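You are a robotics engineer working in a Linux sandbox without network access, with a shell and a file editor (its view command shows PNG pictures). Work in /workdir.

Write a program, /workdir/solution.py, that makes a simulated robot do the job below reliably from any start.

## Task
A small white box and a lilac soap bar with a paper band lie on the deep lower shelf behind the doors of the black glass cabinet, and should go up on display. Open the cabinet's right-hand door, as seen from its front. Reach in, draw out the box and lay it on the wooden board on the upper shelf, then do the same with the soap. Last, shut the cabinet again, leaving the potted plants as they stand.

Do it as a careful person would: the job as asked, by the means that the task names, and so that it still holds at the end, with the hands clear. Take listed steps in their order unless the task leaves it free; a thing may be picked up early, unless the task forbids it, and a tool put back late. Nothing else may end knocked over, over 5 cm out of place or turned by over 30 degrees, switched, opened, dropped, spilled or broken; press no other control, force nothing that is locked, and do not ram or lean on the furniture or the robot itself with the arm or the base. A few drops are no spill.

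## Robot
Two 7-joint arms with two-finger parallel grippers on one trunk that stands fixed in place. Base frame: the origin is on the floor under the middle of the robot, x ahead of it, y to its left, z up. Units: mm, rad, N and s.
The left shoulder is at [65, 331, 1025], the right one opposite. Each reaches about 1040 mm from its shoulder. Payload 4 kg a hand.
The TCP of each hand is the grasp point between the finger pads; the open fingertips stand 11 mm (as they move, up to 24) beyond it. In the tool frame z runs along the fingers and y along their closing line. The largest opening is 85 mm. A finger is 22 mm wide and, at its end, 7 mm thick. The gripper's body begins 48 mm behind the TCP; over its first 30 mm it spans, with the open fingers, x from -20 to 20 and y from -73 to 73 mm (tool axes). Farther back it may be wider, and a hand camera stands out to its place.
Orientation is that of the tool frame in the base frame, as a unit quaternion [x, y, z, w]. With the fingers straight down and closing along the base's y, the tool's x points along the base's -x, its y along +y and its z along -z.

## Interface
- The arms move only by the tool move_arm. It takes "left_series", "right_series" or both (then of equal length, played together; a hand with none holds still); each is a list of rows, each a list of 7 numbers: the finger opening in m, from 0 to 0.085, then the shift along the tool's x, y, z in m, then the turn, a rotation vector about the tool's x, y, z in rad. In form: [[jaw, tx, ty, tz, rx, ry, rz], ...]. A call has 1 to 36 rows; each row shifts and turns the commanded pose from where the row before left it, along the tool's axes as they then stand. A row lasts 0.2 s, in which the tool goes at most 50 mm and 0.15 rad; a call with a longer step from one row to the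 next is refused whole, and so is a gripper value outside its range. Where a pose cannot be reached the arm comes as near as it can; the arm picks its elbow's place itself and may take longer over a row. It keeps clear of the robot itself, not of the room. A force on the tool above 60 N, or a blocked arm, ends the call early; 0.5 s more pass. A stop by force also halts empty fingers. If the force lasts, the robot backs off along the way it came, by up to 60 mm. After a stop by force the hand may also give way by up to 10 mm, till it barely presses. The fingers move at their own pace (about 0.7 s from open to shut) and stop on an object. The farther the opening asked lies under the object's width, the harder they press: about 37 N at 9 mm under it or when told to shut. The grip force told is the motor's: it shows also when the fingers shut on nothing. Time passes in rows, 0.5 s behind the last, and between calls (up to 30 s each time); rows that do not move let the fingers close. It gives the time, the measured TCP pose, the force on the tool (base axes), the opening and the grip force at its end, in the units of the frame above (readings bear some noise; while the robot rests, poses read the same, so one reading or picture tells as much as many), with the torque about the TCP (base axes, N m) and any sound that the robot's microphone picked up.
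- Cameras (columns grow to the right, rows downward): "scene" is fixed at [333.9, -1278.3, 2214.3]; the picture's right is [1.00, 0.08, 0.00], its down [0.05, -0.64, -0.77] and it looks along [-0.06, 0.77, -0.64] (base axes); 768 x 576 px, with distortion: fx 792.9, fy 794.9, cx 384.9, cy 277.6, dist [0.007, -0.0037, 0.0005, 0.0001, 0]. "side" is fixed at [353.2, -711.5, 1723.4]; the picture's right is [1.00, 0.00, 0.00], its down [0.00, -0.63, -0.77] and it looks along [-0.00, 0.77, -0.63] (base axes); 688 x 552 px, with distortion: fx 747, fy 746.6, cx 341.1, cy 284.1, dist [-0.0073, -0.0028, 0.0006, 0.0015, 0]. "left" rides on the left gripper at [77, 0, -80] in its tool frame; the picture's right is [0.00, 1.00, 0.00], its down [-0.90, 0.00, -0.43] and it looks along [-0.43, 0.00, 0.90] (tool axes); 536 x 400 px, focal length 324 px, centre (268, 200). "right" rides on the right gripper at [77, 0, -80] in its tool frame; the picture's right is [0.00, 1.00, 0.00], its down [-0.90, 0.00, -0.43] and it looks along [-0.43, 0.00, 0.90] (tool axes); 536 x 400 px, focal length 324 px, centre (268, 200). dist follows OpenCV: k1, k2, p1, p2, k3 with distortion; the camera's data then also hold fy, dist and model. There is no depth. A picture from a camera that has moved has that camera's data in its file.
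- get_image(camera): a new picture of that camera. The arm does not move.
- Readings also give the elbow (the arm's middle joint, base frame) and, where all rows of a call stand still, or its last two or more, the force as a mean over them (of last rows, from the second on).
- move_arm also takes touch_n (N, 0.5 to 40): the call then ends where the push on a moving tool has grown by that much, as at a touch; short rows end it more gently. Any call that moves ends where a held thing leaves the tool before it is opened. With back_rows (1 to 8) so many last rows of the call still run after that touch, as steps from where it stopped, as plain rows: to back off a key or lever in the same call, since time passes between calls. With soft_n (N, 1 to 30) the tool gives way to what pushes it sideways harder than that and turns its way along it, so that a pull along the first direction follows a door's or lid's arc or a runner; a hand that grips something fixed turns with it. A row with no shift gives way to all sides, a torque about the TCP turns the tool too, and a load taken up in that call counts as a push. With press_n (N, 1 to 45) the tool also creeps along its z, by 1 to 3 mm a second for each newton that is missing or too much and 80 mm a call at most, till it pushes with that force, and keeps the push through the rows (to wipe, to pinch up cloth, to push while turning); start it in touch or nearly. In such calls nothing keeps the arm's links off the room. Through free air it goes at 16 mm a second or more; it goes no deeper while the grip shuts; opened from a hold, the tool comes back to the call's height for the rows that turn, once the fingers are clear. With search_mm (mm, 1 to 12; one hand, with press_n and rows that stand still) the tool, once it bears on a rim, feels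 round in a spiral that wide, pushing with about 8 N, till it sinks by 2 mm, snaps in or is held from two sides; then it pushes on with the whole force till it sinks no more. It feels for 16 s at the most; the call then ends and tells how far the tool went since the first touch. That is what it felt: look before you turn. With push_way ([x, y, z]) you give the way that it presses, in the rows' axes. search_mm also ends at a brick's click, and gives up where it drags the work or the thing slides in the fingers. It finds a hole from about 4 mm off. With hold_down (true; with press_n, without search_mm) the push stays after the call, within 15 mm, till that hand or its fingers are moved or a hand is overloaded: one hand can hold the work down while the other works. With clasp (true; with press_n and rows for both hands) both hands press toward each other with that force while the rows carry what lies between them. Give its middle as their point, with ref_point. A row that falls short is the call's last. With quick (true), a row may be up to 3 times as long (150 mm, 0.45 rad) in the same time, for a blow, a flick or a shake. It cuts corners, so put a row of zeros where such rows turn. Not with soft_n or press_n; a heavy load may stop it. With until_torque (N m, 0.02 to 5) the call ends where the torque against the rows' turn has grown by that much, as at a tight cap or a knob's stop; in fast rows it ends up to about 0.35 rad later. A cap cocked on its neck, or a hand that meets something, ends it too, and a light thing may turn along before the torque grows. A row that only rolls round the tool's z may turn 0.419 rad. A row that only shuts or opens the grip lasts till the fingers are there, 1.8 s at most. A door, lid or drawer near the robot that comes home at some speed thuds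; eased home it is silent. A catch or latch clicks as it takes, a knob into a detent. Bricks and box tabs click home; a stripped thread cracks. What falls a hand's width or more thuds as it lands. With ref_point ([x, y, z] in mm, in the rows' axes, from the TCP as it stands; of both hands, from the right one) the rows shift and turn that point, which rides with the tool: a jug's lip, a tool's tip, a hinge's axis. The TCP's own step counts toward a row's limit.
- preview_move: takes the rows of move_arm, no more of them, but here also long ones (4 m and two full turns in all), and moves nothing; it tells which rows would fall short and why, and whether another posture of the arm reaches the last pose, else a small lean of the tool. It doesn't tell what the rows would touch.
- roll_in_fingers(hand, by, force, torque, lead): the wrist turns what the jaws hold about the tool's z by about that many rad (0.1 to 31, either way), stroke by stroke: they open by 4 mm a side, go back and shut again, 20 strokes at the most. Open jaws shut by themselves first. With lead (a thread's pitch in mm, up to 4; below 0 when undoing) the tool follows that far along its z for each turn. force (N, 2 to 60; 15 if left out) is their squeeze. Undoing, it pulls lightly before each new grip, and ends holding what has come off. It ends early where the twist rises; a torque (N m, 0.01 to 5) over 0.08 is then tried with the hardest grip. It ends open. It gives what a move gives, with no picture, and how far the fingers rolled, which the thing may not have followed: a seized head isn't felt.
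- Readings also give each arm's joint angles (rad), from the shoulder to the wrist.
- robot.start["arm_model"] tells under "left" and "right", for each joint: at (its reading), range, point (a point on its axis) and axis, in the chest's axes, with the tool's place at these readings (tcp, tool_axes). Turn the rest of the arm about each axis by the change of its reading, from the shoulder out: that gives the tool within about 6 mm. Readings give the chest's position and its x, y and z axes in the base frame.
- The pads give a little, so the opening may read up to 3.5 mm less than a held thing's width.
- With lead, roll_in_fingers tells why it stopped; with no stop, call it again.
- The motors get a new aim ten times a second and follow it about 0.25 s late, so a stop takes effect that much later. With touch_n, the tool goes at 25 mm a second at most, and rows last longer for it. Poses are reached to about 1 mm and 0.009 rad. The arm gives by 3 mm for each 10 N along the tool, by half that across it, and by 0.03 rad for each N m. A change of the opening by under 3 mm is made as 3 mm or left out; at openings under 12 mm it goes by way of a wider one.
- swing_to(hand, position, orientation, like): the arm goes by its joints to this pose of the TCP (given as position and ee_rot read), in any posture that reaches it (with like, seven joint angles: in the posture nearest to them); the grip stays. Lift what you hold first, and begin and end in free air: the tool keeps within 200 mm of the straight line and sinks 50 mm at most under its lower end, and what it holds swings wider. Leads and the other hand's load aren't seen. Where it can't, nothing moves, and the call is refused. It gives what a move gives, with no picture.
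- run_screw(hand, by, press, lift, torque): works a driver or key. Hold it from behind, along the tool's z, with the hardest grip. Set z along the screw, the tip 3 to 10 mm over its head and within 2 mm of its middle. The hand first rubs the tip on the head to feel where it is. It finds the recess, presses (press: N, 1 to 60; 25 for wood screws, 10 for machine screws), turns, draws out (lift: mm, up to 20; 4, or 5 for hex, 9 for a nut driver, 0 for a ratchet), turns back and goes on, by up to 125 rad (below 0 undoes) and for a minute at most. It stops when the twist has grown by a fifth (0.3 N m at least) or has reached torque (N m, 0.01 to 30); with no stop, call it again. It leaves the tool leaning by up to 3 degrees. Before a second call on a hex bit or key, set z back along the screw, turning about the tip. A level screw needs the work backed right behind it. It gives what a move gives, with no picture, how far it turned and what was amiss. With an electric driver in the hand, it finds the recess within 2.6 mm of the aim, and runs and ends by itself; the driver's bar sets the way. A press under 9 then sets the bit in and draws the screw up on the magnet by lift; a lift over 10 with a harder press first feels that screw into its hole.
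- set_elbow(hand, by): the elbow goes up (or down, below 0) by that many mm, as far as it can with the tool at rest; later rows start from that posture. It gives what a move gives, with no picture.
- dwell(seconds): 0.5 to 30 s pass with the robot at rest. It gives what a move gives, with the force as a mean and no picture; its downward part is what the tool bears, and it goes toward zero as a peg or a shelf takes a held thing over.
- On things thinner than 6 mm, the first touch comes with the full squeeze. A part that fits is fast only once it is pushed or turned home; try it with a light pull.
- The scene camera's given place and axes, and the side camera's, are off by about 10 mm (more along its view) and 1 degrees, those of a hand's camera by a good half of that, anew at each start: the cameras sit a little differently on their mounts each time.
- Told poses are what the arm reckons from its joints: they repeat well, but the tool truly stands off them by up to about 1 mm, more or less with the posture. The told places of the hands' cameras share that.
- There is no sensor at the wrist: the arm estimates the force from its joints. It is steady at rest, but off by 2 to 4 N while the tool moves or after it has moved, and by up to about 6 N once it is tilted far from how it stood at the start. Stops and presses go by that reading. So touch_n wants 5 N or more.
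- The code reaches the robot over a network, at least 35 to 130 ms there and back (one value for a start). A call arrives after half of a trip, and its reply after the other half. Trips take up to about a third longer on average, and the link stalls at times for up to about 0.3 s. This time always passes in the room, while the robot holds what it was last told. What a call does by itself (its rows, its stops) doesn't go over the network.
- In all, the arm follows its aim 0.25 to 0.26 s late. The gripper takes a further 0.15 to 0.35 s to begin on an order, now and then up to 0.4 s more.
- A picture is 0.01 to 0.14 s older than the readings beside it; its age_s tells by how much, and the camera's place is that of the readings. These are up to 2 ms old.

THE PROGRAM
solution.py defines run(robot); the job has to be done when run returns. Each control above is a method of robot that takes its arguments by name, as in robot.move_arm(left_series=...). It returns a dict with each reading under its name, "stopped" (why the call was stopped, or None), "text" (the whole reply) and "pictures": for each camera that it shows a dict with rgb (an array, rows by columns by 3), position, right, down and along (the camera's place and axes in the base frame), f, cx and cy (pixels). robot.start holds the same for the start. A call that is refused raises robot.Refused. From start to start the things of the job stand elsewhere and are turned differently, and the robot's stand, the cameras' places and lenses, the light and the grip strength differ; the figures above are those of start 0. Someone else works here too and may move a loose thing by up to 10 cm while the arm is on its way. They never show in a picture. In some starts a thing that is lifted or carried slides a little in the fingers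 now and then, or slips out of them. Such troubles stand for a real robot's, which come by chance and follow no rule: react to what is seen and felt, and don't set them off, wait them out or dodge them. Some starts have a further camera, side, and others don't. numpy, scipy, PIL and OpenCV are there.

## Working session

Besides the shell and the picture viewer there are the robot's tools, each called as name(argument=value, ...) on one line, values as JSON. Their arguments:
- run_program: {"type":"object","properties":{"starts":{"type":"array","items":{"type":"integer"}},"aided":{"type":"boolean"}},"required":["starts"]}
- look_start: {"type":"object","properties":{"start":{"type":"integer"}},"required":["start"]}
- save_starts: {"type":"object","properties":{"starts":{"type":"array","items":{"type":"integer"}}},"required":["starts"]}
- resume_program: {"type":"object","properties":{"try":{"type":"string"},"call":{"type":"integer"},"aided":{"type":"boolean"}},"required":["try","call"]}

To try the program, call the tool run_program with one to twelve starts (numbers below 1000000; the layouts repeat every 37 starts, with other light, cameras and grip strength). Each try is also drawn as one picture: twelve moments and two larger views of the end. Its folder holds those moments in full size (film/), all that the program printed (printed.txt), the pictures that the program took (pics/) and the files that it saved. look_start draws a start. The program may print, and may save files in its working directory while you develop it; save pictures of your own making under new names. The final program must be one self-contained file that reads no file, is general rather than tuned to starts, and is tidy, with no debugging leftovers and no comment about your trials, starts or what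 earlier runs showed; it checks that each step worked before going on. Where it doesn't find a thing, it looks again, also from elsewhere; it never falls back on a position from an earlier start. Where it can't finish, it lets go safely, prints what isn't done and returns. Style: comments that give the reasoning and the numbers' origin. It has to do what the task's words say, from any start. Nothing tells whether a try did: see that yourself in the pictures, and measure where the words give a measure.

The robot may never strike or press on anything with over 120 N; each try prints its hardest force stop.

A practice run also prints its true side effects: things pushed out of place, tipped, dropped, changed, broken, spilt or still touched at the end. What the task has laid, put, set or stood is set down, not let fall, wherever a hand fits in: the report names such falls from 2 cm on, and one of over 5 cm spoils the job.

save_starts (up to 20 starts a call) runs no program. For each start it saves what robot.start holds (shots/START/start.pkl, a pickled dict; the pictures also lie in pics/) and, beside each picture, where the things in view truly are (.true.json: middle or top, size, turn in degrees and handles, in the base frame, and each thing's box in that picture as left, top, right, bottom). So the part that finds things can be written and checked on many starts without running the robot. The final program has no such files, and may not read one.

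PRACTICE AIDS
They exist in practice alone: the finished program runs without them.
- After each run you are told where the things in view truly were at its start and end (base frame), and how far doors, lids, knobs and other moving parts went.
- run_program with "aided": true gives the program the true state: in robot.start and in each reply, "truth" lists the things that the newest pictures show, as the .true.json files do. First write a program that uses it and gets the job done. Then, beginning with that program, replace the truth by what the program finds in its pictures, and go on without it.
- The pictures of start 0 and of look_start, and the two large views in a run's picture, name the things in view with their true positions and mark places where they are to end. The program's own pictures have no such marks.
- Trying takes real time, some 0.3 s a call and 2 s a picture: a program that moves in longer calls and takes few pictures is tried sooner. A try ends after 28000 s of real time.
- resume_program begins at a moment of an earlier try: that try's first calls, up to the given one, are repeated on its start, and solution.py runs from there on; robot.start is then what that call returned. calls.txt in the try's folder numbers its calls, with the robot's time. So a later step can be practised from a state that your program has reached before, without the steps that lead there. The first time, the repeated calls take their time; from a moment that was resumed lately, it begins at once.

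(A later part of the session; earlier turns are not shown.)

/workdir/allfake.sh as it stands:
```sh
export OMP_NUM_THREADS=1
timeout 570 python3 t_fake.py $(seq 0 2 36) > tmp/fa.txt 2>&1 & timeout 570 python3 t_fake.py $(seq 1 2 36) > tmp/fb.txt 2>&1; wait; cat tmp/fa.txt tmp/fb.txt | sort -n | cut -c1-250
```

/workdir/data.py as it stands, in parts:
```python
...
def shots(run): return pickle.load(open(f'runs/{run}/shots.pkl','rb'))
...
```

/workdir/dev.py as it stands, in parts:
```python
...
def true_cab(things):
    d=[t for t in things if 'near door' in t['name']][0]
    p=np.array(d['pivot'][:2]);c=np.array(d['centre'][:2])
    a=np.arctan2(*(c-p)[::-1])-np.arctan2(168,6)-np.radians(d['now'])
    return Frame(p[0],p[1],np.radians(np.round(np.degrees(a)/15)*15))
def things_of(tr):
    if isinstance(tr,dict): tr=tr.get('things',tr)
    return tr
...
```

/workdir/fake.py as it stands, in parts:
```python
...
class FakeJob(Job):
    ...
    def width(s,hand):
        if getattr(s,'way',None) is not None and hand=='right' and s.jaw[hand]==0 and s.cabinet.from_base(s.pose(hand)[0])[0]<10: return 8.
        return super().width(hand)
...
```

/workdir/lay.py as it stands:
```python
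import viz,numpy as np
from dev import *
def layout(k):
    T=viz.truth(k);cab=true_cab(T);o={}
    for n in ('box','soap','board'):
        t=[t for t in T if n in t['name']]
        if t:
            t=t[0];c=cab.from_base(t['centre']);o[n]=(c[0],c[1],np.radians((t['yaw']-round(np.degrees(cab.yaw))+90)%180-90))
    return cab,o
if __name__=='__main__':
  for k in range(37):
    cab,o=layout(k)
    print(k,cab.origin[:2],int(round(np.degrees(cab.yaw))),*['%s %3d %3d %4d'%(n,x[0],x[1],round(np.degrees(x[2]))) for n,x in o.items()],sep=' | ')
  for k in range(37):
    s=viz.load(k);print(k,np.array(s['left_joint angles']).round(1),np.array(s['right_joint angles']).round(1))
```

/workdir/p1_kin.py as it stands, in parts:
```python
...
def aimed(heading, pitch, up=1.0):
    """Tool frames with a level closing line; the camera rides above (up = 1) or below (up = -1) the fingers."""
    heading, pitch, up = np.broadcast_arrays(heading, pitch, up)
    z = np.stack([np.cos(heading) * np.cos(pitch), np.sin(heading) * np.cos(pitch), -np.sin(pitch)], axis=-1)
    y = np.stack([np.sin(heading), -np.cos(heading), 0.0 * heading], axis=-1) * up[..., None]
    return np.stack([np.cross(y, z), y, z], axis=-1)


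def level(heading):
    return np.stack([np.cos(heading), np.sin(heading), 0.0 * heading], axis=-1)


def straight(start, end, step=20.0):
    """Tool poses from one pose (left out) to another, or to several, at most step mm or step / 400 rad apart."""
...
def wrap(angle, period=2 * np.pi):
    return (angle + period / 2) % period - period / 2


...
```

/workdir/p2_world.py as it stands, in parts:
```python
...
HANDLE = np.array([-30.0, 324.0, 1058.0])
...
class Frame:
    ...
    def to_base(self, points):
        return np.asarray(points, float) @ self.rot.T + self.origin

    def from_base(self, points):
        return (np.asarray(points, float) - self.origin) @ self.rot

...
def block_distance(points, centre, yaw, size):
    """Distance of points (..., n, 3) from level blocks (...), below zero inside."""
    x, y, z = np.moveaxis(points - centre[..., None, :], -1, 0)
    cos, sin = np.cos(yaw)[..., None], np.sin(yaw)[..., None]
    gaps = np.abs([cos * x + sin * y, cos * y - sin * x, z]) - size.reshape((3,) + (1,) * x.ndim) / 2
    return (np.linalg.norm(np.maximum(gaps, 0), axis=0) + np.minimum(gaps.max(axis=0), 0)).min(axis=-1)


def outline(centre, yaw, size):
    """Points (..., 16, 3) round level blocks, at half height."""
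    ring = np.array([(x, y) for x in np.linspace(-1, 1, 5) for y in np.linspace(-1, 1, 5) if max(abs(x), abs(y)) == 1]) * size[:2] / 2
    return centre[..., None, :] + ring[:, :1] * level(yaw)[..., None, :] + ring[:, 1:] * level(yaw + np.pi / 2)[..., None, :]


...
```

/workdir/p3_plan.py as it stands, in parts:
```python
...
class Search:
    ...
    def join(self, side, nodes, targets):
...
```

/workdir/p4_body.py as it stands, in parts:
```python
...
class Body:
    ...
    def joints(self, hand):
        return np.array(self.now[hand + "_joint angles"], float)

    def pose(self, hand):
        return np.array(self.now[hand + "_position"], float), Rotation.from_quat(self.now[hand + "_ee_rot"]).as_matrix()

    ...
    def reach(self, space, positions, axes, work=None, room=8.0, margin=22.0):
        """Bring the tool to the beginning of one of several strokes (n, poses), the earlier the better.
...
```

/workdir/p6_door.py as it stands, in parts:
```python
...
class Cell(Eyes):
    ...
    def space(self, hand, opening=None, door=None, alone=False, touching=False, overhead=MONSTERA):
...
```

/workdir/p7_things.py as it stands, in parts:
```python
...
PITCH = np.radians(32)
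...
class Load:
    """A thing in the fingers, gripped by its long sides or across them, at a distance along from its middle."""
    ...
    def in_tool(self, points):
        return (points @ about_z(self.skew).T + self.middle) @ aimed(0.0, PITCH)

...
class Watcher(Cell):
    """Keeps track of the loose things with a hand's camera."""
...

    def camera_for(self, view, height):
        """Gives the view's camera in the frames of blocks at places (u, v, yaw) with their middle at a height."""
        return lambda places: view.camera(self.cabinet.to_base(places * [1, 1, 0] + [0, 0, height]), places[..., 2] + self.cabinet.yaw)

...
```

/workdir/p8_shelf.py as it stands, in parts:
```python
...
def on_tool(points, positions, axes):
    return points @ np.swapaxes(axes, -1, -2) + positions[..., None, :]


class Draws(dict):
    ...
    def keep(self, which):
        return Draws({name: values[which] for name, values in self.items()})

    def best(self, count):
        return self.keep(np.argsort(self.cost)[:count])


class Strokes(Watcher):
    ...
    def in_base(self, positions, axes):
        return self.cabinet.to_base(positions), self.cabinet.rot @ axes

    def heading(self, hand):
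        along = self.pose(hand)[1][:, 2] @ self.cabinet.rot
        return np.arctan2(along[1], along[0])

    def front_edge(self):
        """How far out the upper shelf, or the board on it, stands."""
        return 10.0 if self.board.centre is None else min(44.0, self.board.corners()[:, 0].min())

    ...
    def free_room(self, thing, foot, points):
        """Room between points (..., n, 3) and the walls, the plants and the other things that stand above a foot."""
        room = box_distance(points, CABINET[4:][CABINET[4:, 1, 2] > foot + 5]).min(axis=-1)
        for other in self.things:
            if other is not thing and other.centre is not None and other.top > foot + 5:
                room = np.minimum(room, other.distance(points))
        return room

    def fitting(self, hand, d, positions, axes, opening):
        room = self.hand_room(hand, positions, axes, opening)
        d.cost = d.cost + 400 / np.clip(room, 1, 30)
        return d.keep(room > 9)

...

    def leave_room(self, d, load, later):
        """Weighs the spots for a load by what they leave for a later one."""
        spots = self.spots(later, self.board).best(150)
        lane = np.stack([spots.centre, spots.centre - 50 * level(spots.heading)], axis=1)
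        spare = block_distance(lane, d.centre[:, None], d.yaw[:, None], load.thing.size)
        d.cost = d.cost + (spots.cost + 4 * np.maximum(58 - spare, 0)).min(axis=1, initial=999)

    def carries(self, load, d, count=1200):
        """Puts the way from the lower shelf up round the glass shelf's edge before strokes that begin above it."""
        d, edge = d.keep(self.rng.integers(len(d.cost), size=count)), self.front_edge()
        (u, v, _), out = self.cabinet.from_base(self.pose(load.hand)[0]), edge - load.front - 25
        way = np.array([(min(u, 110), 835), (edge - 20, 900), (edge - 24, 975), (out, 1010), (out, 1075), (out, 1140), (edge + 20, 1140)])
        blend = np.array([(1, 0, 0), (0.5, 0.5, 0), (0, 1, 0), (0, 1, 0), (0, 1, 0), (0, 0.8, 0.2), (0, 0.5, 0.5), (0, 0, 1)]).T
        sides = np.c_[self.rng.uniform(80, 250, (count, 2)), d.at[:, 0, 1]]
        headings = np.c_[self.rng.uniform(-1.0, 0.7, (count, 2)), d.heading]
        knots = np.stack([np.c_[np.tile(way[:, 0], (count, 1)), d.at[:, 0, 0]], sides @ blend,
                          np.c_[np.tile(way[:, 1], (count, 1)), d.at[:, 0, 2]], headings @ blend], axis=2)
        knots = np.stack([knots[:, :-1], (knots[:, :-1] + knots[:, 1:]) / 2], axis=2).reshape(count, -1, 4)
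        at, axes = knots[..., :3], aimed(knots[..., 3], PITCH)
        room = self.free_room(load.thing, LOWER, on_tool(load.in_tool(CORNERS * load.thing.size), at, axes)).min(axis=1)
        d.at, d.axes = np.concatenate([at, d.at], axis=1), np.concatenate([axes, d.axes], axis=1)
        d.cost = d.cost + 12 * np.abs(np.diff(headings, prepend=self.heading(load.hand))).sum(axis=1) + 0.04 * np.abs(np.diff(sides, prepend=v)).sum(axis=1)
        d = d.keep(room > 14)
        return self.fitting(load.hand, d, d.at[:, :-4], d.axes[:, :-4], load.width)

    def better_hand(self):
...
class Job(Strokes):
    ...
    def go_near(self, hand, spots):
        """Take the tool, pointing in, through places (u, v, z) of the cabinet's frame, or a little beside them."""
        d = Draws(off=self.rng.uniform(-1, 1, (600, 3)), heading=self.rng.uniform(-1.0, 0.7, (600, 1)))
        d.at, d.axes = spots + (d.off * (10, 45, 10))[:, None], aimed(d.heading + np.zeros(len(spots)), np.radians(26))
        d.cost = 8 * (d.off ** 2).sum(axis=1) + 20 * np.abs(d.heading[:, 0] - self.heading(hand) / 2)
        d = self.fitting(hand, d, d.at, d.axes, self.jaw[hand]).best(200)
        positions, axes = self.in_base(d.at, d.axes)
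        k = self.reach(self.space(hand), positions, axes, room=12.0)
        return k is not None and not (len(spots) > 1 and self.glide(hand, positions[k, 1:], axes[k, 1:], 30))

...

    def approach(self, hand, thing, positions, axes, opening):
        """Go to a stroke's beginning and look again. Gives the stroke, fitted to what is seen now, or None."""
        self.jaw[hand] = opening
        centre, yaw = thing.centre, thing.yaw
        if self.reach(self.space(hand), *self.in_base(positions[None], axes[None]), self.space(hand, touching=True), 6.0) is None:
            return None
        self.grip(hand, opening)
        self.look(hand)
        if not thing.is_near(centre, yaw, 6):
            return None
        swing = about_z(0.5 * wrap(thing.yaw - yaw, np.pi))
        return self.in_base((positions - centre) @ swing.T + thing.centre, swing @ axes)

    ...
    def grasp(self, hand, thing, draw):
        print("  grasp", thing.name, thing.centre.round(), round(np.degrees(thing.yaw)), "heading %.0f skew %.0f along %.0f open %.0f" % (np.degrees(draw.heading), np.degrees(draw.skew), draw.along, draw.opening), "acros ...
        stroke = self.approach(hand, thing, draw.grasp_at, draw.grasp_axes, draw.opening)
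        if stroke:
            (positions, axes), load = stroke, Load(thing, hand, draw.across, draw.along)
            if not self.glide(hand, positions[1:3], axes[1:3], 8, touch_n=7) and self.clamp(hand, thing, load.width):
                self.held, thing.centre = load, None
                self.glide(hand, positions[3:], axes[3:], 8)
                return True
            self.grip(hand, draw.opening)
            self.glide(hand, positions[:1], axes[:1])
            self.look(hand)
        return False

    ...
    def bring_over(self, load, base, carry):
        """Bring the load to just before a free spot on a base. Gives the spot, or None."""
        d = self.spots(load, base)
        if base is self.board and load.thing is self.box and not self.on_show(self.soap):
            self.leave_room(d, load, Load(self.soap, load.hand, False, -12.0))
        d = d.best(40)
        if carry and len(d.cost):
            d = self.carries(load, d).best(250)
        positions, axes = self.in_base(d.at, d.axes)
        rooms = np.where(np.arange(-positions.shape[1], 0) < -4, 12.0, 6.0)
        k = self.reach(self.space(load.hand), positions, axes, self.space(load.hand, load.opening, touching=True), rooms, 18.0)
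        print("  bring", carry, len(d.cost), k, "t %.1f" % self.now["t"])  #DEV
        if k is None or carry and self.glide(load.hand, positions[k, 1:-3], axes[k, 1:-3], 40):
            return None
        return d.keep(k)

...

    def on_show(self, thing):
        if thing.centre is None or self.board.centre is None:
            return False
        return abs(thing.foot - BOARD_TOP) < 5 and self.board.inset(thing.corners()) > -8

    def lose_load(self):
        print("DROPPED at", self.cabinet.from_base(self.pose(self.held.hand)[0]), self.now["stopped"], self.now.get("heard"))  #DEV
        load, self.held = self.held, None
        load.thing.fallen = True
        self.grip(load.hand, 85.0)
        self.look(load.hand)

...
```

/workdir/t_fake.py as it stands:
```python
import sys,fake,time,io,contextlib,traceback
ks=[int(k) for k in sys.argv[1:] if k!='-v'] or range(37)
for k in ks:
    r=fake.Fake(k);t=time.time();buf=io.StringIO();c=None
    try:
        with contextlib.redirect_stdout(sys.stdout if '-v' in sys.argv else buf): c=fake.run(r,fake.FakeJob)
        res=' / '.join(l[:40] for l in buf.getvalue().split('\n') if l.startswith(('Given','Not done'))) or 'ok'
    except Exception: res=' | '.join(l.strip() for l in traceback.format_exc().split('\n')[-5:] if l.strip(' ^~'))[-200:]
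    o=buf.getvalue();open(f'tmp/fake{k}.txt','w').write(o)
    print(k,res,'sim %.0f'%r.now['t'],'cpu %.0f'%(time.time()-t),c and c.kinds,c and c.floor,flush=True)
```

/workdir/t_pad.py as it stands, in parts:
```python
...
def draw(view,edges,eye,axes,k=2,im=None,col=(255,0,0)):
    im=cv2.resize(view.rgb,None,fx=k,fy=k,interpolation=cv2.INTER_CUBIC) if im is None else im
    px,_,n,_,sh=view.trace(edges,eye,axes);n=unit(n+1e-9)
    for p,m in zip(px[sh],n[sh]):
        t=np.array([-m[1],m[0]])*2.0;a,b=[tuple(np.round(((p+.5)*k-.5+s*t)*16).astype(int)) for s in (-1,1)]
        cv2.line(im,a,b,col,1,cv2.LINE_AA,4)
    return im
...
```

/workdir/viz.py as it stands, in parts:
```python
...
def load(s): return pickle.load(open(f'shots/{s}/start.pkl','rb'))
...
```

```bash
cd /workdir && python3 - <<'EOF'
s=open('p8_shelf.py').read()
s=s.replace('''    def leave_room(self, d, load, later):
        """Weighs the spots for a load by what they leave for a later one."""
        spots = self.spots(later, self.board).best(150)
        lane = np.stack([spots.centre, spots.centre - 50 * level(spots.heading)], axis=1)
        spare = block_distance(lane, d.centre[:, None], d.yaw[:, None], load.thing.size)
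        d.cost = d.cost + (spots.cost + 4 * np.maximum(58 - spare, 0)).min(axis=1, initial=999)

    def carries(self, load, d, count=1200):
        """Puts the way from the lower shelf up round the glass shelf's edge before strokes that begin above it."""
        d, edge = d.keep(self.rng.integers(len(d.cost), size=count)), self.front_edge()
        (u, v, _), out = self.cabinet.from_base(self.pose(load.hand)[0]), edge - load.front - 25
''','''    def best_spots(self, load, base):
        """The box's spots are weighed by what they leave for the soap, too."""
        d = self.spots(load, base)
        if base is self.board and load.thing is self.box and not self.on_show(self.soap):
            later = self.spots(Load(self.soap, load.hand, False, -12.0), base).best(150)
            lane = np.stack([later.centre, later.centre - 50 * level(later.heading)], axis=1)
            spare = block_distance(lane, d.centre[:, None], d.yaw[:, None], load.thing.size)
            d.cost = d.cost + (later.cost + 4 * np.maximum(58 - spare, 0)).min(axis=1, initial=999)
        return d.best(40)

    def carries(self, load, start, heading):
        """Strokes that carry a load from near a start on the lower shelf round the glass shelf's edge, and lay it on the board."""
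        d, edge = self.best_spots(load, self.board), self.front_edge()
        d = d.keep(np.tile(np.arange(len(d.cost)), 30))
        (u, v, _), out, count = start, edge - load.front - 25, len(d.cost)
''')
s=s.replace("knots = np.stack([knots[:, :-1], (knots[:, :-1] + knots[:, 1:]) / 2], axis=2).reshape(count, -1, 4)","knots = (knots.repeat(2, axis=1)[:, :-2] + knots.repeat(2, axis=1)[:, 1:-1]) / 2")
s=s.replace("prepend=self.heading(load.hand))","prepend=heading)")
s=s.replace("        return self.fitting(load.hand, d, d.at[:, :-4], d.axes[:, :-4], load.width)\n","        return self.fitting(load.hand, d, d.at[:, :-4], d.axes[:, :-4], load.width).best(250)\n")
a=s.index("        d = self.spots(load, base)\n        if base is self.board and load.thing is self.box and not self.on_show(self.soap):\n            self.leave_room");b=s.index("        positions, axes = self.in_base(d.at, d.axes)\n        rooms =")
s=s[:a]+'''        d = self.carries(load, self.cabinet.from_base(self.pose(load.hand)[0]), self.heading(load.hand)) if carry else self.best_spots(load, base)
'''+s[b:]
s=s.replace('''    def approach(self, hand, thing, positions, axes, opening):
        """Go to a stroke's beginning and look again. Gives the stroke, fitted to what is seen now, or None."""
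        self.jaw[hand] = opening
        centre, yaw = thing.centre, thing.yaw
        if self.reach(self.space(hand), *self.in_base(positions[None], axes[None]), self.space(hand, touching=True), 6.0) is None:
            return None
''','''    def approach(self, hand, thing, positions, axes, opening, sequels=None):
        """Go to a stroke's beginning and look again. Gives the stroke, fitted to what is seen now, or None.

        Where it can, the arm takes a posture from which it can go on through one of the sequels."""
        self.jaw[hand] = opening
        centre, yaw, choices = thing.centre, thing.yaw, [(positions[None], axes[None])]
        if sequels and len(sequels.cost):
            link = straight((positions[-1], axes[-1]), (sequels.at[:, 0], sequels.axes[:, 0]), 50)
            choices.insert(0, [np.concatenate([first.repeat(len(last), axis=0), middle, last], axis=1)
                               for first, middle, last in zip(choices[0], link, (sequels.at, sequels.axes))])
        if all(self.reach(self.space(hand), *self.in_base(*strokes), self.space(hand, touching=True), 6.0) is None for strokes in choices):
            return None
''')
s=s.replace('''        stroke = self.approach(hand, thing, draw.grasp_at, draw.grasp_axes, draw.opening)
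        if stroke:
            (positions, axes), load = stroke, Load(thing, hand, draw.across, draw.along)
''','''        load = Load(thing, hand, draw.across, draw.along)
        carries = self.carries(load, draw.grasp_at[-1], draw.heading) if thing.top < UPPER and self.board.centre is not None else None
        stroke = self.approach(hand, thing, draw.grasp_at, draw.grasp_axes, draw.opening, carries)
        if stroke:
            positions, axes = stroke
''')
# on_show belongs to the watcher
a=s.index("    def on_show(self, thing):");b=s.index("    def lose_load")
o=s[a:b];s=s[:a]+s[b:]
open('p8_shelf.py','w').write(s)
t=open('p7_things.py').read()
t=t.replace("    def camera_for(self",o+"    def camera_for(self")
open('p7_things.py','w').write(t)
EOF
bash allfake.sh | cut -c1-140
```

```text
0 ok sim 176 cpu 15 dgg ['8/46 13s tilt 0', '8/47 13s tilt 0']
1 ok sim 131 cpu 9 dgg ['8/52 14s tilt 0', '8/47 13s tilt 0']
2 ok sim 163 cpu 24 g~~g ['186/263 52s tilt 129', '12/50 14s tilt 0']
3 ok sim 134 cpu 12 gg ['9/48 13s tilt 0', '8/43 12s tilt 0']
4 ok sim 148 cpu 16 dgg ['8/52 14s tilt 0', '8/49 13s tilt 0']
5 ok sim 167 cpu 15 ddgg ['8/45 13s tilt 0', '7/42 12s tilt 0']
6 ok sim 192 cpu 18 ddgg ['10/43 12s tilt 0', '11/49 13s tilt 0']
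7 ok sim 156 cpu 13 dgdg ['9/41 12s tilt 0', '8/46 13s tilt 0']
8 ok sim 175 cpu 16 ddgdg~ ['8/48 13s tilt 0', '8/84 18s tilt 2']
9 ok sim 153 cpu 14 dgg ['8/44 12s tilt 0', '8/55 15s tilt 0']
10 ok sim 191 cpu 23 gdg ['8/49 13s tilt 0', '8/45 13s tilt 0']
11 ok sim 185 cpu 14 ddgg ['15/45 13s tilt 0', '13/43 12s tilt 0']
12 ok sim 158 cpu 18 dgdg ['9/43 12s tilt 0', '9/42 12s tilt 0']
13 ok sim 210 cpu 25 ddgdg ['8/49 13s tilt 0', '8/47 13s tilt 0']
14 ok sim 178 cpu 26 dgdg ['12/45 13s tilt 0', '14/48 13s tilt 0']
15 ok sim 180 cpu 16 gg ['8/47 13s tilt 0', '8/48 13s tilt 0']
16 ok sim 164 cpu 27 g~g ['8/77 16s tilt 4', '8/52 14s tilt 0']
17 ok sim 127 cpu 9 gdg ['8/46 13s tilt 0', '8/43 12s tilt 0']
18 ok sim 144 cpu 13 gg ['8/46 13s tilt 0', '7/47 13s tilt 0']
19 ok sim 156 cpu 11 dgdg ['12/42 12s tilt 0', '12/44 12s tilt 0']
20 ok sim 149 cpu 12 ddgg ['11/42 12s tilt 0', '11/45 13s tilt 0']
21 ok sim 129 cpu 11 dgg ['8/46 13s tilt 0', '8/46 13s tilt 0']
22 ok sim 157 cpu 13 gdg ['8/47 13s tilt 0', '8/46 13s tilt 0']
23 ok sim 129 cpu 11 gg ['9/54 14s tilt 0', '8/48 14s tilt 0']
24 ok sim 174 cpu 17 dgg ['8/48 13s tilt 0', '8/45 13s tilt 0']
25 ok sim 149 cpu 14 dgg ['8/46 13s tilt 0', '8/46 13s tilt 0']
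26 ok sim 174 cpu 24 dgg ['14/45 13s tilt 0', '11/45 13s tilt 0']
27 ok sim 161 cpu 14 dgg ['8/51 14s tilt 0', '8/46 13s tilt 0']
28 ok sim 141 cpu 14 dgdg ['15/46 13s tilt 0', '13/46 13s tilt 0']
29 ok sim 182 cpu 20 dgdg ['8/45 13s tilt 0', '8/45 13s tilt 0']
30 ok sim 150 cpu 13 gg ['8/49 13s tilt 0', '7/43 12s tilt 0']
31 ok sim 170 cpu 15 gdg ['9/52 14s tilt 0', '8/44 12s tilt 0']
32 ok sim 125 cpu 9 gg ['8/51 14s tilt 0', '8/46 13s tilt 0']
33 ok sim 162 cpu 15 dgg ['8/41 12s tilt 0', '8/46 13s tilt 0']
34 ok sim 208 cpu 16 ddgg ['8/51 14s tilt 0', '8/47 13s tilt 0']
35 ok sim 158 cpu 14 dgg ['8/48 13s tilt 0', '8/49 13s tilt 0']
36 ok sim 190 cpu 35 gdg~ ['8/51 14s tilt 0', '8/69 19s tilt 23']
```

```bash
cd /workdir && cut -c1-140 tmp/fake2.txt | sed -n 9,40p; python3 -c "
import lay,numpy as np
for k in (2,4,8,16,36): print(k,{n:np.round([x[0],x[1],np.degrees(x[2])]) for n,x in lay.layout(k)[1].items()})"
```

```text
door 27.7 [0. 0. 0.] 8.0 [0. 0. 0.] None
door 48.5 [0. 0. 0.] 8.0 [0. 0. 0.] None
door 69.2 [0. 0. 0.] 8.0 [0. 0. 0.] None
door 90.0 [0. 0. 0.] 8.0 [0. 0. 0.] None
  seeking board (-30, 180, 1175)
  path left share 1.0 rounds 25 cost 1638 t 34.8
  plans [66]
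  grasp box [241. 216. 756.] 0 heading 1 skew -1 along -10 open 76 
  path left share 1.0 rounds 20 cost 1013 t 44.6
picked box 57.99999999999999
  bring True 0 None t 58.0
  no path left share 1.0 goals 6 ends [ 5. 17. 17. 17. 17. 29.]
  no path left share 0.7 goals 6 ends [ 5. 17. 17. 17. 17. 29.]
  path left share 0.7 rounds 263 cost 6955 t 58.0
   elbow -142 miss 9
   rows 24 miss 67 [-0.05  0.05 -0.09 -0.    0.01  0.08  0.04] [ 0.16  0.97 -0.97  2.26  2.    1.45 -1.56]
  path left share 1.0 rounds 3 cost 466 t 93.2
  bring True 2 0 t 97.8
  lay at [ 106.  100. 1076.] -46.0 cost 166.0 t 103.6
  down [0. 0. 0.] [-0.076  0.197 -1.527]
laid box [ 105.77    99.613 1076.   ] -45.784059621122495 110.15999999999998
  path left share 1.0 rounds 19 cost 1686 t 110.2
  plans [89]
  grasp soap [258.  95. 756.] 8 heading 2 skew 6 along -10 open 81 
  path left share 1.0 rounds 25 cost 1167 t 120.8
   elbow 53 miss 17
picked soap 129.99999999999997
  bring True 2 0 t 132.0
  lay at [ 199.  150. 1076.] -19.0 cost 85.0 t 137.0
  down [0. 0. 0.] [-0.272  0.277 -1.604]
laid soap [ 199.44   149.743 1076.   ] -18.505779368426797 143.59999999999997
make way 405
2 {'box': array([241., 216.,   0.]), 'soap': array([258.,  95.,   8.]), 'board': array([153., 131.,  24.])}
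4 {'box': array([232., 230., -22.]), 'soap': array([247., 130., -90.]), 'board': array([241., 141.,  86.])}
8 {'box': array([291., 213.,  88.]), 'soap': array([306.,  96.,  20.]), 'board': array([244., 160., -22.])}
16 {'box': array([262., 216.,   0.]), 'soap': array([303., 102., -57.]), 'board': array([293.,  75.,   4.])}
36 {'box': array([293., 216.,   0.]), 'soap': array([275., 133.,  43.]), 'board': array([220., 194.,   3.])}
```

```bash
cd /workdir && python3 - <<'EOF'
s=open('p8_shelf.py').read()
a=s.index("        d, edge = self.best_spots(load, self.board)");b=s.index("        d.at, d.axes = np.concatenate([at, d.at], axis=1)")
s=s[:a]+'''        d = self.best_spots(load, self.board)
        d = d.keep(np.tile(np.arange(len(d.cost)), 50))
        count = len(d.cost)
        sides = np.c_[self.rng.uniform(70, 260, (count, 2)), d.at[:, 0, 1]]
        headings = np.c_[self.rng.uniform(-1.1, 0.8, (count, 2)), d.heading]
        ahead = load.front * np.cos(headings[:, 1]) + load.width / 2 * np.abs(np.sin(headings[:, 1]))
        out = self.rng.uniform(self.front_edge() - 8, 44, count) - ahead - 18
        blend = np.array([(1, 0, 0), (0.5, 0.5, 0), (0, 1, 0), (0, 1, 0), (0, 1, 0), (0, 1, 0), (0, 0.5, 0.5), (0, 0, 1)]).T
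        depths = np.broadcast_arrays(min(start[0], 110), 25, np.minimum(out + 55, 20), out, out, out, 60, d.at[:, 0, 0])
        heights = np.broadcast_arrays(835, 900, 975, 1010, 1075, 1140, 1140, d.at[:, 0, 2])
        knots = np.stack([np.transpose(depths), sides @ blend, np.transpose(heights), headings @ blend], axis=2).repeat(2, axis=1)
        knots = (knots[:, :-2] + knots[:, 1:-1]) / 2
        at, axes = knots[..., :3], aimed(knots[..., 3], PITCH)
        ring = load.in_tool(outline(np.zeros(3), np.zeros(()), load.thing.size))
        room = self.free_room(load.thing, LOWER, on_tool(ring, at, axes)).min(axis=1)
'''+s[b:]
s=s.replace('''np.abs(np.diff(sides, prepend=v)).sum(axis=1)
        d = d.keep(room > 14)''','''np.abs(np.diff(sides, prepend=start[1])).sum(axis=1)
        d.cost += 400 / np.clip(room, 1, 26)
        d = d.keep(room > 15)''')
open('p8_shelf.py','w').write(s)
EOF
bash allfake.sh | cut -c1-140; grep -h "bring" tmp/fake[0-9]*.txt | awk '{printf "%s/%s ",$3,$4}'; echo;  grep -h "lay at" tmp/fake[0-9]*.txt | sed 's/.*cost//' | awk '{printf "%d ",$1}'
```

```text
0 ok sim 172 cpu 16 dgg ['9/49 13s tilt 0', '7/46 13s tilt 0']
1 ok sim 140 cpu 11 dgg ['9/50 14s tilt 0', '8/47 13s tilt 0']
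2 ok sim 149 cpu 15 gg ['11/48 13s tilt 0', '10/53 14s tilt 0']
3 ok sim 132 cpu 12 gg ['10/46 13s tilt 0', '8/45 13s tilt 0']
4 ok sim 144 cpu 12 dg~g ['9/52 14s tilt 2', '8/46 13s tilt 0']
5 ok sim 161 cpu 12 ddgg ['9/45 13s tilt 0', '8/44 12s tilt 0']
6 ok sim 192 cpu 22 ddgg ['11/45 13s tilt 0', '8/53 14s tilt 0']
7 ok sim 173 cpu 20 dgdg ['10/45 13s tilt 0', '9/48 13s tilt 0']
8 ok sim 171 cpu 18 ddgdg ['9/47 13s tilt 0', '8/46 13s tilt 0']
9 ok sim 151 cpu 14 dgg ['9/44 12s tilt 0', '9/53 14s tilt 0']
10 ok sim 187 cpu 19 gdg ['8/50 14s tilt 0', '8/45 13s tilt 0']
11 ok sim 174 cpu 14 ddgg ['10/46 13s tilt 0', '8/43 12s tilt 0']
12 ok sim 161 cpu 14 dgdg ['10/43 12s tilt 0', '8/45 13s tilt 0']
13 ok sim 203 cpu 25 ddgdg ['9/45 13s tilt 0', '8/49 13s tilt 0']
14 ok sim 179 cpu 18 dgdg ['12/45 13s tilt 0', '9/49 13s tilt 0']
15 ok sim 173 cpu 15 gg ['9/45 13s tilt 0', '9/47 13s tilt 0']
16 ok sim 177 cpu 31 gg ['10/52 14s tilt 0', '9/53 14s tilt 0']
17 ok sim 130 cpu 11 gdg ['9/46 13s tilt 0', '8/47 13s tilt 0']
18 ok sim 154 cpu 18 gg ['9/47 13s tilt 0', '8/46 13s tilt 0']
19 ok sim 160 cpu 25 dgdg ['10/43 12s tilt 0', '10/44 12s tilt 0']
20 ok sim 146 cpu 10 ddgg ['10/43 12s tilt 0', '9/45 13s tilt 0']
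21 ok sim 137 cpu 15 dgg ['9/49 13s tilt 0', '8/46 13s tilt 0']
22 ok sim 149 cpu 11 gdg ['9/44 12s tilt 0', '8/44 12s tilt 0']
23 ok sim 129 cpu 11 gg ['8/50 14s tilt 0', '7/48 13s tilt 0']
24 ok sim 162 cpu 13 dgg ['8/50 14s tilt 0', '8/47 13s tilt 0']
25 ok sim 153 cpu 15 dgg ['9/45 13s tilt 0', '7/44 12s tilt 0']
26 ok sim 175 cpu 16 dgg ['11/45 13s tilt 0', '9/45 13s tilt 0']
27 ok sim 147 cpu 11 dgg ['9/47 13s tilt 0', '7/44 12s tilt 0']
28 ok sim 141 cpu 12 dgdg ['12/51 14s tilt 0', '9/46 13s tilt 0']
29 ok sim 183 cpu 18 dgdg ['9/44 12s tilt 0', '8/47 13s tilt 0']
30 ok sim 142 cpu 14 gg ['9/51 14s tilt 0', '7/47 13s tilt 0']
31 ok sim 180 cpu 18 gdg ['8/52 14s tilt 0', '8/49 13s tilt 0']
32 ok sim 120 cpu 8 gg ['9/51 14s tilt 0', '7/44 12s tilt 0']
33 ok sim 164 cpu 15 dgg ['9/43 12s tilt 0', '9/46 13s tilt 0']
34 ok sim 214 cpu 20 ddgg ['9/54 14s tilt 0', '9/49 13s tilt 0']
35 ok sim 169 cpu 15 dgg ['9/50 14s tilt 0', '8/50 14s tilt 0']
36 ok sim 197 cpu 21 gdg ['8/48 13s tilt 0', '8/43 12s tilt 0']
218/0 200/0 142/0 126/0 250/15 250/10 250/3 250/32 250/0 250/3 250/1 250/12 250/0 250/61 250/5 250/11 122/14 140/0 250/0 250/83 210/0 183/5 250/0 250/0 7/3 6/1 250/2 250/0 250/6 250/11 250/0 250/0 134/1 120/0 250/39 250/74 250/0 250/0 250/0 250/0 250/1 250/0 250/0 250/0 250/0 250/0 203/0 221/0 250/0 250/1 250/184 250/4 250/5 250/0 250/0 250/0 41/8 33/7 250/0 250/7 131/0 113/0 4/0 9/0 250/0 250/1 97/38 2/1 250/0 250/5 7/0 12/0 250/0 250/0 
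141 90 141 85 150 88 140 105 117 98 131 81 153 116 151 84 162 115 142 95 131 106 112 75 179 113 113 77 144 84 109 78 144 83 156 98 139 77 148 76 144 77 151 81 114 92 118 77 148 82 153 89 144 79 111 77 167 119 136 92 147 87 150 99 134 89 215 173 190 101 167 107 112 86 
```

```bash
cd /workdir && cat > devjob.py <<'EOF'
"""Practice wrapper: logs; the truth (if given) is only compared, never used."""
import pickle,time
import p8_shelf
from p8_shelf import *
from dev import true_cab,things_of
np.set_printoptions(suppress=True,linewidth=200,precision=1)
class Tap:
    def __init__(s,robot): s.r=robot;s.last=None;s.start=robot.start;s.Refused=robot.Refused
    def __getattr__(s,n): return getattr(s.r,n)
    def get_image(s,camera):
        s.last=s.r.get_image(camera=camera);return s.last
class DevJob(Job):
    jobs=[]
    def __init__(s,robot):
        super().__init__(Tap(robot));s.shots=[];s.notes=[];DevJob.jobs.append(s)
        s.true_cab=true_cab(things_of(robot.start['truth'])) if 'truth' in robot.start else None
    def place_cabinet(s,*a,**k):
        t=super().place_cabinet(*a,**k)
        if s.true_cab: print('   handle err',s.true_cab.from_base(s.cabinet.to_base(HANDLE))-HANDLE,'%.2f'%np.degrees(s.cabinet.yaw-s.true_cab.yaw))
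        return t
    def view(s,camera,picture=None):
        v=super().view(camera,picture)
        if picture is None:
            r=s.robot.last
            s.shots.append(dict(tag='view',hand=camera,pic=r['pictures'][camera],truth=things_of(r.get('truth')),pose=s.pose(camera),width=s.width(camera),eye=(v.eye,v.axes),
              held=s.held and (s.held.thing.name,s.held.middle,s.held.skew),door=s.door,cab=s.cabinet and (*s.cabinet.origin[:2],s.cabinet.yaw),q={h:s.joints(h) for h in s.arms},known={t.name:(t.centre,t.yaw,t.size) for t in s.things}))
        return v
    def note(s,thing,best,near,sure): s.notes.append((thing,best[0],sure))
    def look(s,hand):
        s.notes=[];super().look(hand);sh=s.shots[-1];sh['tag']='look';sh['after']={t.name:(t.centre,t.yaw,t.size) for t in s.things};out=[]
        T={t['name'].split()[-1]:t for t in sh['truth'] or []}
        for th,b,sure in s.notes:
            if not sure: continue
            o='%s %s %.0f o%.0f f%.2f'%(th.name,th.centre.round().astype(int),np.degrees(th.yaw),b.odds,b.found)
            if th.name in T: o+=' err %s %.0f'%((s.cabinet.to_base(th.centre)-T[th.name]['centre'])@s.cabinet.rot,np.degrees(wrap(th.yaw+s.cabinet.yaw-np.radians(T[th.name]['yaw']),np.pi)))
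            out.append(o)
        print('    #%d'%(len(s.shots)-1),' | '.join(out))
def run(robot):
    import sys
    out=sys.stdout;sys.stdout=f=open('dev.txt','w')
    try: p8_shelf.run(robot,DevJob)
    finally:
        sys.stdout=out;f.close();c=DevJob.jobs[-1]
        print(''.join(l for l in open('dev.txt') if l.startswith(('Given','Not done','Done','DROP','STOPPED')) and 'touch' not in l),end='')
        pickle.dump(c.log,open('log.pkl','wb'));pickle.dump(c.shots,open('shots.pkl','wb'))
EOF
cat > solution.py <<'EOF'
import sys;sys.path.insert(0,'/workdir')
from devjob import run
EOF
```

```text
(no output)
```

run_program(starts=[5,34], aided=true)

```text
start 5: the program ran to its end; ended at 217 s after 91 calls; force stops 0; side effects: none; picture: runs/023_start5/film.png
truly, at the start (base frame, mm): glass plant cabinet near door middle [529.0, -48.0, 1047.0], turned to 0.0 degrees (shut 0.0, open 105.0); tape refill box middle [784.0, 19.0, 756.0], turned -50.0 degrees; serving board middle [739.0, -56.0, 1056.0], turned -146.0 degrees; lavender soap middle [785.0, -100.0, 756.0], turned 73.0 degrees; glass plant cabinet far door middle [529.0, 288.0, 1047.0], turned to 0.0 degrees (shut 0.0, open 105.0); tiny pilea middle [657.0, 256.0, 1100.0], turned -45.0 degrees; tiny fern middle [683.0, 376.0, 1107.0], turned 160.0 degrees
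truly, at the end (base frame, mm): glass plant cabinet near door middle [529.0, -48.0, 1047.0], turned to -0.0 degrees (shut 0.0, open 105.0); tape refill box middle [764.0, -9.0, 1076.0], turned 9.0 degrees; serving board middle [739.0, -56.0, 1056.0], turned -146.0 degrees; lavender soap middle [696.0, -84.0, 1076.0], turned 83.0 degrees; glass plant cabinet far door middle [529.0, 288.0, 1047.0], turned to 0.0 degrees (shut 0.0, open 105.0); tiny pilea middle [657.0, 256.0, 1100.0], turned -45.0 degrees; tiny fern middle [752.0, 130.0, 1105.0], turned -43.0 degrees; tiny pothos middle [675.0, 129.0, 795.0], turned 51.0 degrees; tiny fern middle [683.0, 376.0, 1107.0], turned 160.0 degrees; stem cutting middle [-395.0, 684.0, 1093.0], turned 0.0 degrees; stem cutting middle [-455.0, 683.0, 1084.0], turned 0.0 degrees; stem cutting middle [-321.0, 685.0, 1083.0], turned 0.0 degrees; cutting tube middle [-395.0, 714.0, 1045.0], turned 0.0 degrees; cutting tube middle [-460.0, 714.0, 1045.0], turned 0.0 degrees; cutting tube middle [-330.0, 714.0, 1045.0], turned 0.0 degrees
truly, parts that move: glass plant cabinet near door turns from 0 (shut) to 105 (open) degrees: 0 at the start, 0 to 90.1 on the way, -0 at the end; glass plant cabinet far door turns from 0 (shut) to 105 (open) degrees: 0 at the start, 0 to 0 on the way, 0 at the end
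STOPPED stopped in row 9 (right hand): the force on the tool changed by as much as was asked; the commanded pose now lies on the row's line, as far along as the tool got [-2.6 -1.1 -0.3]
Done: box and soap lie on the board, and the door is shut.

start 34: the program ran to its end; ended at 231 s after 96 calls; force stops 0; side effects: none; picture: runs/023_start34/film.png
truly, at the start (base frame, mm): glass plant cabinet near door middle [529.0, -248.0, 1047.0], turned to 0.0 degrees (shut 0.0, open 105.0); tape refill box middle [823.0, -201.0, 756.0], turned -110.0 degrees; serving board middle [768.0, -259.0, 1056.0], turned 154.0 degrees; lavender soap middle [793.0, -328.0, 756.0], turned -15.0 degrees; glass plant cabinet far door middle [529.0, 88.0, 1047.0], turned to 0.0 degrees (shut 0.0, open 105.0); tiny pilea middle [613.0, 56.0, 1100.0], turned -45.0 degrees; tiny fern middle [640.0, 176.0, 1107.0], turned 160.0 degrees; tiny fern middle [708.0, -70.0, 1105.0], turned -43.0 degrees
truly, at the end (base frame, mm): glass plant cabinet near door middle [529.0, -248.0, 1047.0], turned to -0.0 degrees (shut 0.0, open 105.0); tape refill box middle [793.0, -305.0, 1076.0], turned 165.0 degrees; serving board middle [768.0, -259.0, 1056.0], turned 154.0 degrees; lavender soap middle [704.0, -252.0, 1076.0], turned -18.0 degrees; glass plant cabinet far door middle [529.0, 88.0, 1047.0], turned to 0.0 degrees (shut 0.0, open 105.0); tiny pilea middle [613.0, 56.0, 1100.0], turned -45.0 degrees; tiny fern middle [708.0, -70.0, 1105.0], turned -43.0 degrees; tiny fern middle [640.0, 176.0, 1107.0], turned 160.0 degrees; tiny pothos middle [632.0, -71.0, 795.0], turned 51.0 degrees; tiny succulent middle [654.0, 177.0, 778.0], turned 7.0 degrees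; tiny fern middle [725.0, 54.0, 799.0], turned -49.0 degrees
truly, parts that move: glass plant cabinet near door turns from 0 (shut) to 105 (open) degrees: 0 at the start, 0 to 90.1 on the way, -0 at the end; glass plant cabinet far door turns from 0 (shut) to 105 (open) degrees: 0 at the start, 0 to 0 on the way, 0 at the end
Done: box and soap lie on the board, and the door is shut.
```

```bash
cd /workdir && cut -c1-190 runs/023_start5/dev.txt; echo; cut -c1-190 runs/023_start34/dev.txt
```

```text
mount right (np.float64(0.94), array([ 76.3,  -2.1, -76.2]))
mount left (np.float64(0.97), array([ 76.7,   9.9, -76.4]))
cabinet [ 523.2 -216.2    0. ] -0.04 [[460, 552], [306, 342], [352, 408], [325, 451]]
   handle err [ 0.5 -0.1  0. ] -0.04
coverage {'left': np.int64(160), 'right': np.int64(35)}
  path right share 1.0 rounds 17 cost 1800 t 0.0
   rows 6 miss 65 [-0.1 -0.  -0.1  0.   0.1 -0.  -0.1] [ 1.5  0.3  0.9  1.7 -0.4  0.7 -2.8]
  path right share 1.0 rounds 20 cost 598 t 28.1
way 90.0 [ 1.  -1.  -0.1]
cabinet [ 522.8 -216.4    0. ] -0.08 [[459, 552], [306, 343], [352, 408], [325, 451], [233, 282]]
   handle err [ 0.3 -0.4  0. ] -0.08
handle 8.1 [-0.2 -2.6 -1.5]
door 4.0 [-0.9 -2.2 -0.1] 8.1 [0. 0. 0.] None
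door 27.7 [ 0.6 -2.8 -0.7] 8.1 [0. 0. 0.] None
door 48.5 [ 1.  -4.7 -1.3] 8.1 [0. 0. 0.] None
door 69.2 [ 0.8 -5.3 -1.4] 8.1 [ 0.  -0.3  0. ] None
door 90.0 [ 1.9 -3.5 -1.4] 8.1 [ 0.  -0.6  0. ] None
  seeking board (-30, 180, 1175)
  path left share 1.0 rounds 6 cost 1616 t 49.5
    #1 board [ 213  161 1056] 33 o106 f1.00 err [-3.1 -0.1  0. ] -1
    #2 box [258 234 756] -49 o112 f0.98 err [-2.7 -1.4  0. ] 1 | soap [260 117 756] 73 o153 f1.00 err [-2.2  0.   0. ] -0
  plans [None, None, 465]
  drag box [258. 234. 756.] -49 to [209. 253. 756.] -20 spread 41.0
    #3 box [259 236 756] -50 o82 f0.97 err [-2.1 -0.2  0. ] 0 | soap [260 117 756] 72 o96 f1.00 err [-1.7  0.6  0. ] -1
   pressing [-0.5  2.1  6.4]
    #4 box [207 251 756] -23 o72 f0.97 err [-1.4 -0.5  0. ] -0 | soap [260 117 756] 72 o48 f1.00 err [-1.6  0.6  0. ] -1
  plans [None, 253]
  drag box [207. 251. 756.] -23 to [115. 183. 756.] -27 spread 31.0
  path left share 1.0 rounds 0 cost 312 t 83.7
    #5 box [207 251 756] -23 o70 f0.94 err [-1.7 -0.5  0. ] -1 | soap [260 118 756] 72 o81 f1.00 err [-2.   0.7  0. ] -1
   pressing [-0.5  1.3  5.3]
    #6 box [112 183 756] -27 o61 f0.90 err [-1.7 -0.1  0. ] -0 | soap [259 117 756] 73 o146 f0.97 err [-2.9  0.1  0. ] -1
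  plans [64]
  grasp box [112. 183. 756.] -27 heading -26 skew -1 along -11 open 66 
  path left share 1.0 rounds 39 cost 2759 t 95.6
    #7 box [113 183 756] -27 o98 f0.85 err [-1.1 -0.6  0. ] -1 | soap [258 117 756] 72 o119 f0.95 err [-4.   0.6  0. ] -1
  clamp 36.3 39.2 10.8
picked box 127.9
  bring True 250 2 t 130.4
    #8 board [ 215  160 1056] 34 o32 f1.00 err [-0.8 -0.4  0. ] -0
  lay at [ 240.  207. 1076.] 10.0 cost 139.0 t 135.6
  down [-0.7  2.8  3. ] [ 1.   0.8 -1. ]
    #9 board [ 213  160 1056] 33 o45 f0.91 err [-2.6 -1.   0. ] -1 | box [ 239  207 1076] 9 o77 f0.73 err [-1.8 -0.8  0. ] 0
laid box [ 239.  207. 1076.] 9.449403848929729 143.3
    #10 soap [259 117 756] 73 o161 f0.97 err [-3.3 -0.2  0. ] -1
  plans [72]
  grasp soap [259. 117. 756.] 73 heading -17 skew 0 along -11 open 85 across
    #11 soap [261 117 756] 72 o140 f0.97 err [-1.  -0.3  0. ] -1
  clamp 66.5 74.7 39.1
picked soap 162.9
  bring True 250 1 t 165.0
    #12 board [ 215  160 1056] 33 o45 f0.84 err [-1.4 -0.7  0. ] -1 | box [ 239  206 1076] 10 o72 f0.90 err [-1.9 -1.9  0. ] 1
  lay at [ 171.  132. 1076.] 83.0 cost 83.0 t 170.3
  down [0.5 2.5 5.4] [0.2 0.5 0.9]
     board LOST Sighting(place=array([214.5, 160. ,   0.6]), odds=np.float64(51.74090337753296), doubt=np.float64(0.16216569252355684), shown=np.float64(0.8541666666666666), found=np.float64
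    #13 box [ 235  205 1076] 10 o78 f0.90 err [-5.6 -2.5  0. ] 1 | soap [ 171  132 1076] 83 o118 f0.80 err [-1.6 -0.2  0. ] -0
laid soap [ 171.4  132.5 1076. ] 82.5939933238331 179.2
  seeking board (-30, 180, 1175)
    #14 board [ 213  160 1056] 33 o90 f1.00 err [-3.3 -0.5  0. ] -1 | box [ 235  206 1076] 9 o92 f0.94 err [-5.8 -1.6  0. ] 0 | soap [ 170  133 1076] 83 o148 f0.96 err [-2.5 -0.1  0. ] 0
    #15 board [ 213  160 1056] 33 o87 f1.00 err [-3.3 -0.6  0. ] -1 | box [ 235  206 1076] 9 o96 f0.90 err [-6.3 -1.8  0. ] 0 | soap [ 171  132 1076] 83 o151 f0.94 err [-2.5 -0.3  0. ] -0
make way 369
  path left share 1.0 rounds 68 cost 2372 t 183.7
door 66.8 [-1.  -4.   0.1] 8.1 [ 0.  -0.7  0. ] None
door 43.6 [-2.2 -2.3 -0.9] 8.1 [ 0.  -0.8  0. ] None
door 23.3 [-2.  -0.1 -3.7] 8.1 [ 0.  -0.8  0. ] None
door 3.0 [-0.8  1.1 -3.1] 8.1 [ 0.  -0.8 -0.1] None
STOPPED stopped in row 9 (right hand): the force on the tool changed by as much as was asked; the commanded pose now lies on the row's line, as far along as the tool got [-2.6 -1.1 -0.3]
door 0.0 [-2.6 -1.1 -0.3] 8.1 [ 0.  -0.8 -0.1] click
door seen [ 0.  -0.1] 82 104
Done: box and soap lie on the board, and the door is shut.

mount right (np.float64(0.94), array([ 75.1,  -1.1, -84.8]))
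mount left (np.float64(0.95), array([ 73.4,   1.3, -75. ]))
cabinet [ 523.3 -417.1    0. ] 0.0 [[491, 711], [263, 288], [471, 528], [352, 476]]
   handle err [ 0.3 -1.1  0. ] 0.00
coverage {'left': np.int64(27), 'right': np.int64(160)}
duck left 103.73120259254142 [30. 29. 28. 27.]
  path right share 1.0 rounds 19 cost 1903 t 14.6
make way 105
  path left share 1.0 rounds 0 cost 52 t 14.6
way 90.0 [ 1.  -1.  -0.7]
cabinet [ 523.2 -416.9    0. ] -0.0 [[485, 711], [264, 290], [472, 528], [352, 475], [236, 288]]
   handle err [ 0.2 -0.9  0. ] -0.00
handle 7.9 [-0.2 -1.7 -2.4]
door 4.0 [ 1.8  0.6 -1.6] 7.9 [0. 0. 0.] None
door 27.7 [-0.3  1.3 -2.3] 7.9 [0. 0. 0.] None
door 48.5 [ 1.9  1.  -2.8] 7.9 [0. 0. 0.] None
door 69.2 [ 2.9  1.3 -0.1] 7.9 [0. 0. 0.] None
door 90.0 [2.3 3.7 1.7] 7.9 [0. 0. 0.] None
  seeking board (-30, 180, 1175)
  path right share 1.0 rounds 30 cost 2152 t 50.0
    #1 board [ 244  157 1056] -25 o85 f0.90 err [-1.  -0.8  0. ] 1
  path right share 1.0 rounds 17 cost 1874 t 64.5
    #2 box [301 213 756] 70 o73 f1.00 err [ 1.2 -2.6  0. ] 0 | soap [271  88 756] -15 o125 f0.90 err [ 0.9 -1.4  0. ] -0
  plans [None, None, 347]
  drag box [301. 213. 756.] 70 to [150.  90. 756.] 3 spread 33.0
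  no path right share 1.0 goals 2 ends [18. 12. 13.]
  path right share 0.7 rounds 43 cost 2340 t 77.1
   elbow 126 miss 14
    #3 box [301 215 756] 70 o83 f1.00 err [ 0.9 -0.7  0. ] 0 | soap [270  89 756] -16 o24 f1.00 err [-0.1  0.3  0. ] -1
   pressing [ 2.8 -1.3  3.2]
    #4 box [147  97 756] 10 o71 f1.00 err [ 0.4 -1.2  0. ] -1 | soap [269  88 756] -15 o148 f0.99 err [-0.4 -1.   0. ] -0
  plans [None, 236]
  drag box [147.  97. 756.] 10 to [200. 193. 756.] 12 spread 25.0
  path right share 1.0 rounds 1 cost 436 t 111.2
    #5 box [148  97 756] 10 o68 f1.00 err [ 0.7 -1.   0. ] -1 | soap [270  88 756] -15 o139 f0.99 err [ 0.2 -1.   0. ] -0
   pressing [-0.9 -5.   2.7]
    #6 box [195 196 756] 13 o61 f1.00 err [ 0.4 -0.2  0. ] -0 | soap [270  89 756] -16 o107 f0.84 err [-0.2 -0.4  0. ] -1
  plans [53]
  grasp box [195. 196. 756.] 13 heading 12 skew 0 along -8 open 73 
  path right share 1.0 rounds 0 cost 592 t 123.8
    #7 box [195 196 756] 13 o104 f0.98 err [ 0.3 -0.2  0. ] -0 | soap [270  89 756] -15 o125 f0.90 err [-0.3  0.1  0. ] -0
  clamp 36.3 39.6 9.9
picked box 137.5
  bring True 39 5 t 140.6
    #8 board [ 245  157 1056] -26 o29 f1.00 err [-0.2 -1.   0. ] 0
  lay at [ 269.  110. 1076.] -15.0 cost 172.0 t 145.7
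  down [ 0.6 -2.7  1.1] [ 0.3  1.1 -0.6]
    #9 board [ 244  157 1056] -26 o50 f1.00 err [-0.6 -0.7  0. ] 0 | box [ 270  111 1076] -15 o96 f0.98 err [-0.3 -1.3  0. ] -0
laid box [ 269.5  110.7 1076. ] -15.181739602095899 153.2
  path right share 1.0 rounds 11 cost 1027 t 153.2
    #10 soap [271  88 756] -15 o132 f0.89 err [ 0.8 -1.1  0. ] -0
  plans [54]
  grasp soap [271.  88. 756.] -15 heading -15 skew 0 along -10 open 84 
  path right share 1.0 rounds 11 cost 858 t 163.2
    #11 soap [270  88 756] -15 o141 f0.96 err [-0.1 -0.8  0. ] 0
  clamp 42.0 50.0 31.9
picked soap 179.1
  bring True 40 10 t 181.6
    #12 board [ 245  157 1056] -26 o56 f1.00 err [ 0.1 -1.2  0. ] 0 | box [ 269  111 1076] -15 o83 f1.00 err [-0.7 -1.4  0. ] -0
  lay at [ 180.  164. 1076.] -18.0 cost 106.0 t 186.1
  down [-1.  -3.6  0.9] [ 0.4 -0.  -0.4]
    #13 board [ 245  157 1056] -25 o77 f1.00 err [ 0. -1.  0.] 1 | box [ 270  111 1076] -15 o68 f0.77 err [-0.3 -1.4  0. ] -0 | soap [ 180  164 1076] -18 o126 f0.97 err [-0.5 -1.3  0. ] 0
laid soap [ 180.3  163.7 1076. ] -17.91354884917449 194.0
    #14 board [ 244  157 1056] -25 o86 f0.98 err [-0.4 -0.8  0. ] 1 | box [ 269  110 1076] -15 o89 f0.90 err [-1.  -1.9  0. ] -0 | soap [ 180  163 1076] -18 o123 f0.97 err [-1.3 -1.6  0. ] 0
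  path right share 1.0 rounds 20 cost 2042 t 197.6
door seen [90.  88.6] 162 308
handle 7.9 [ 3.9  1.3 -1.2]
door 65.0 [ 0.3 -0.6  0.9] 7.9 [ 0.  -0.1  0. ] None
door 44.3 [-1.9  3.7  0.1] 7.9 [ 0.  -0.1  0. ] None
door 23.7 [-2.6  6.5 -2. ] 7.9 [ 0. -0.  0.] None
door 3.0 [-2.   6.6 -1.7] 7.9 [0.  0.5 0. ] None
door 0.0 [-9.2  2.3 -2.4] 7.9 [0. 1. 0.] None
door seen [0. 0.] 78 108
Done: box and soap lie on the board, and the door is shut.
```

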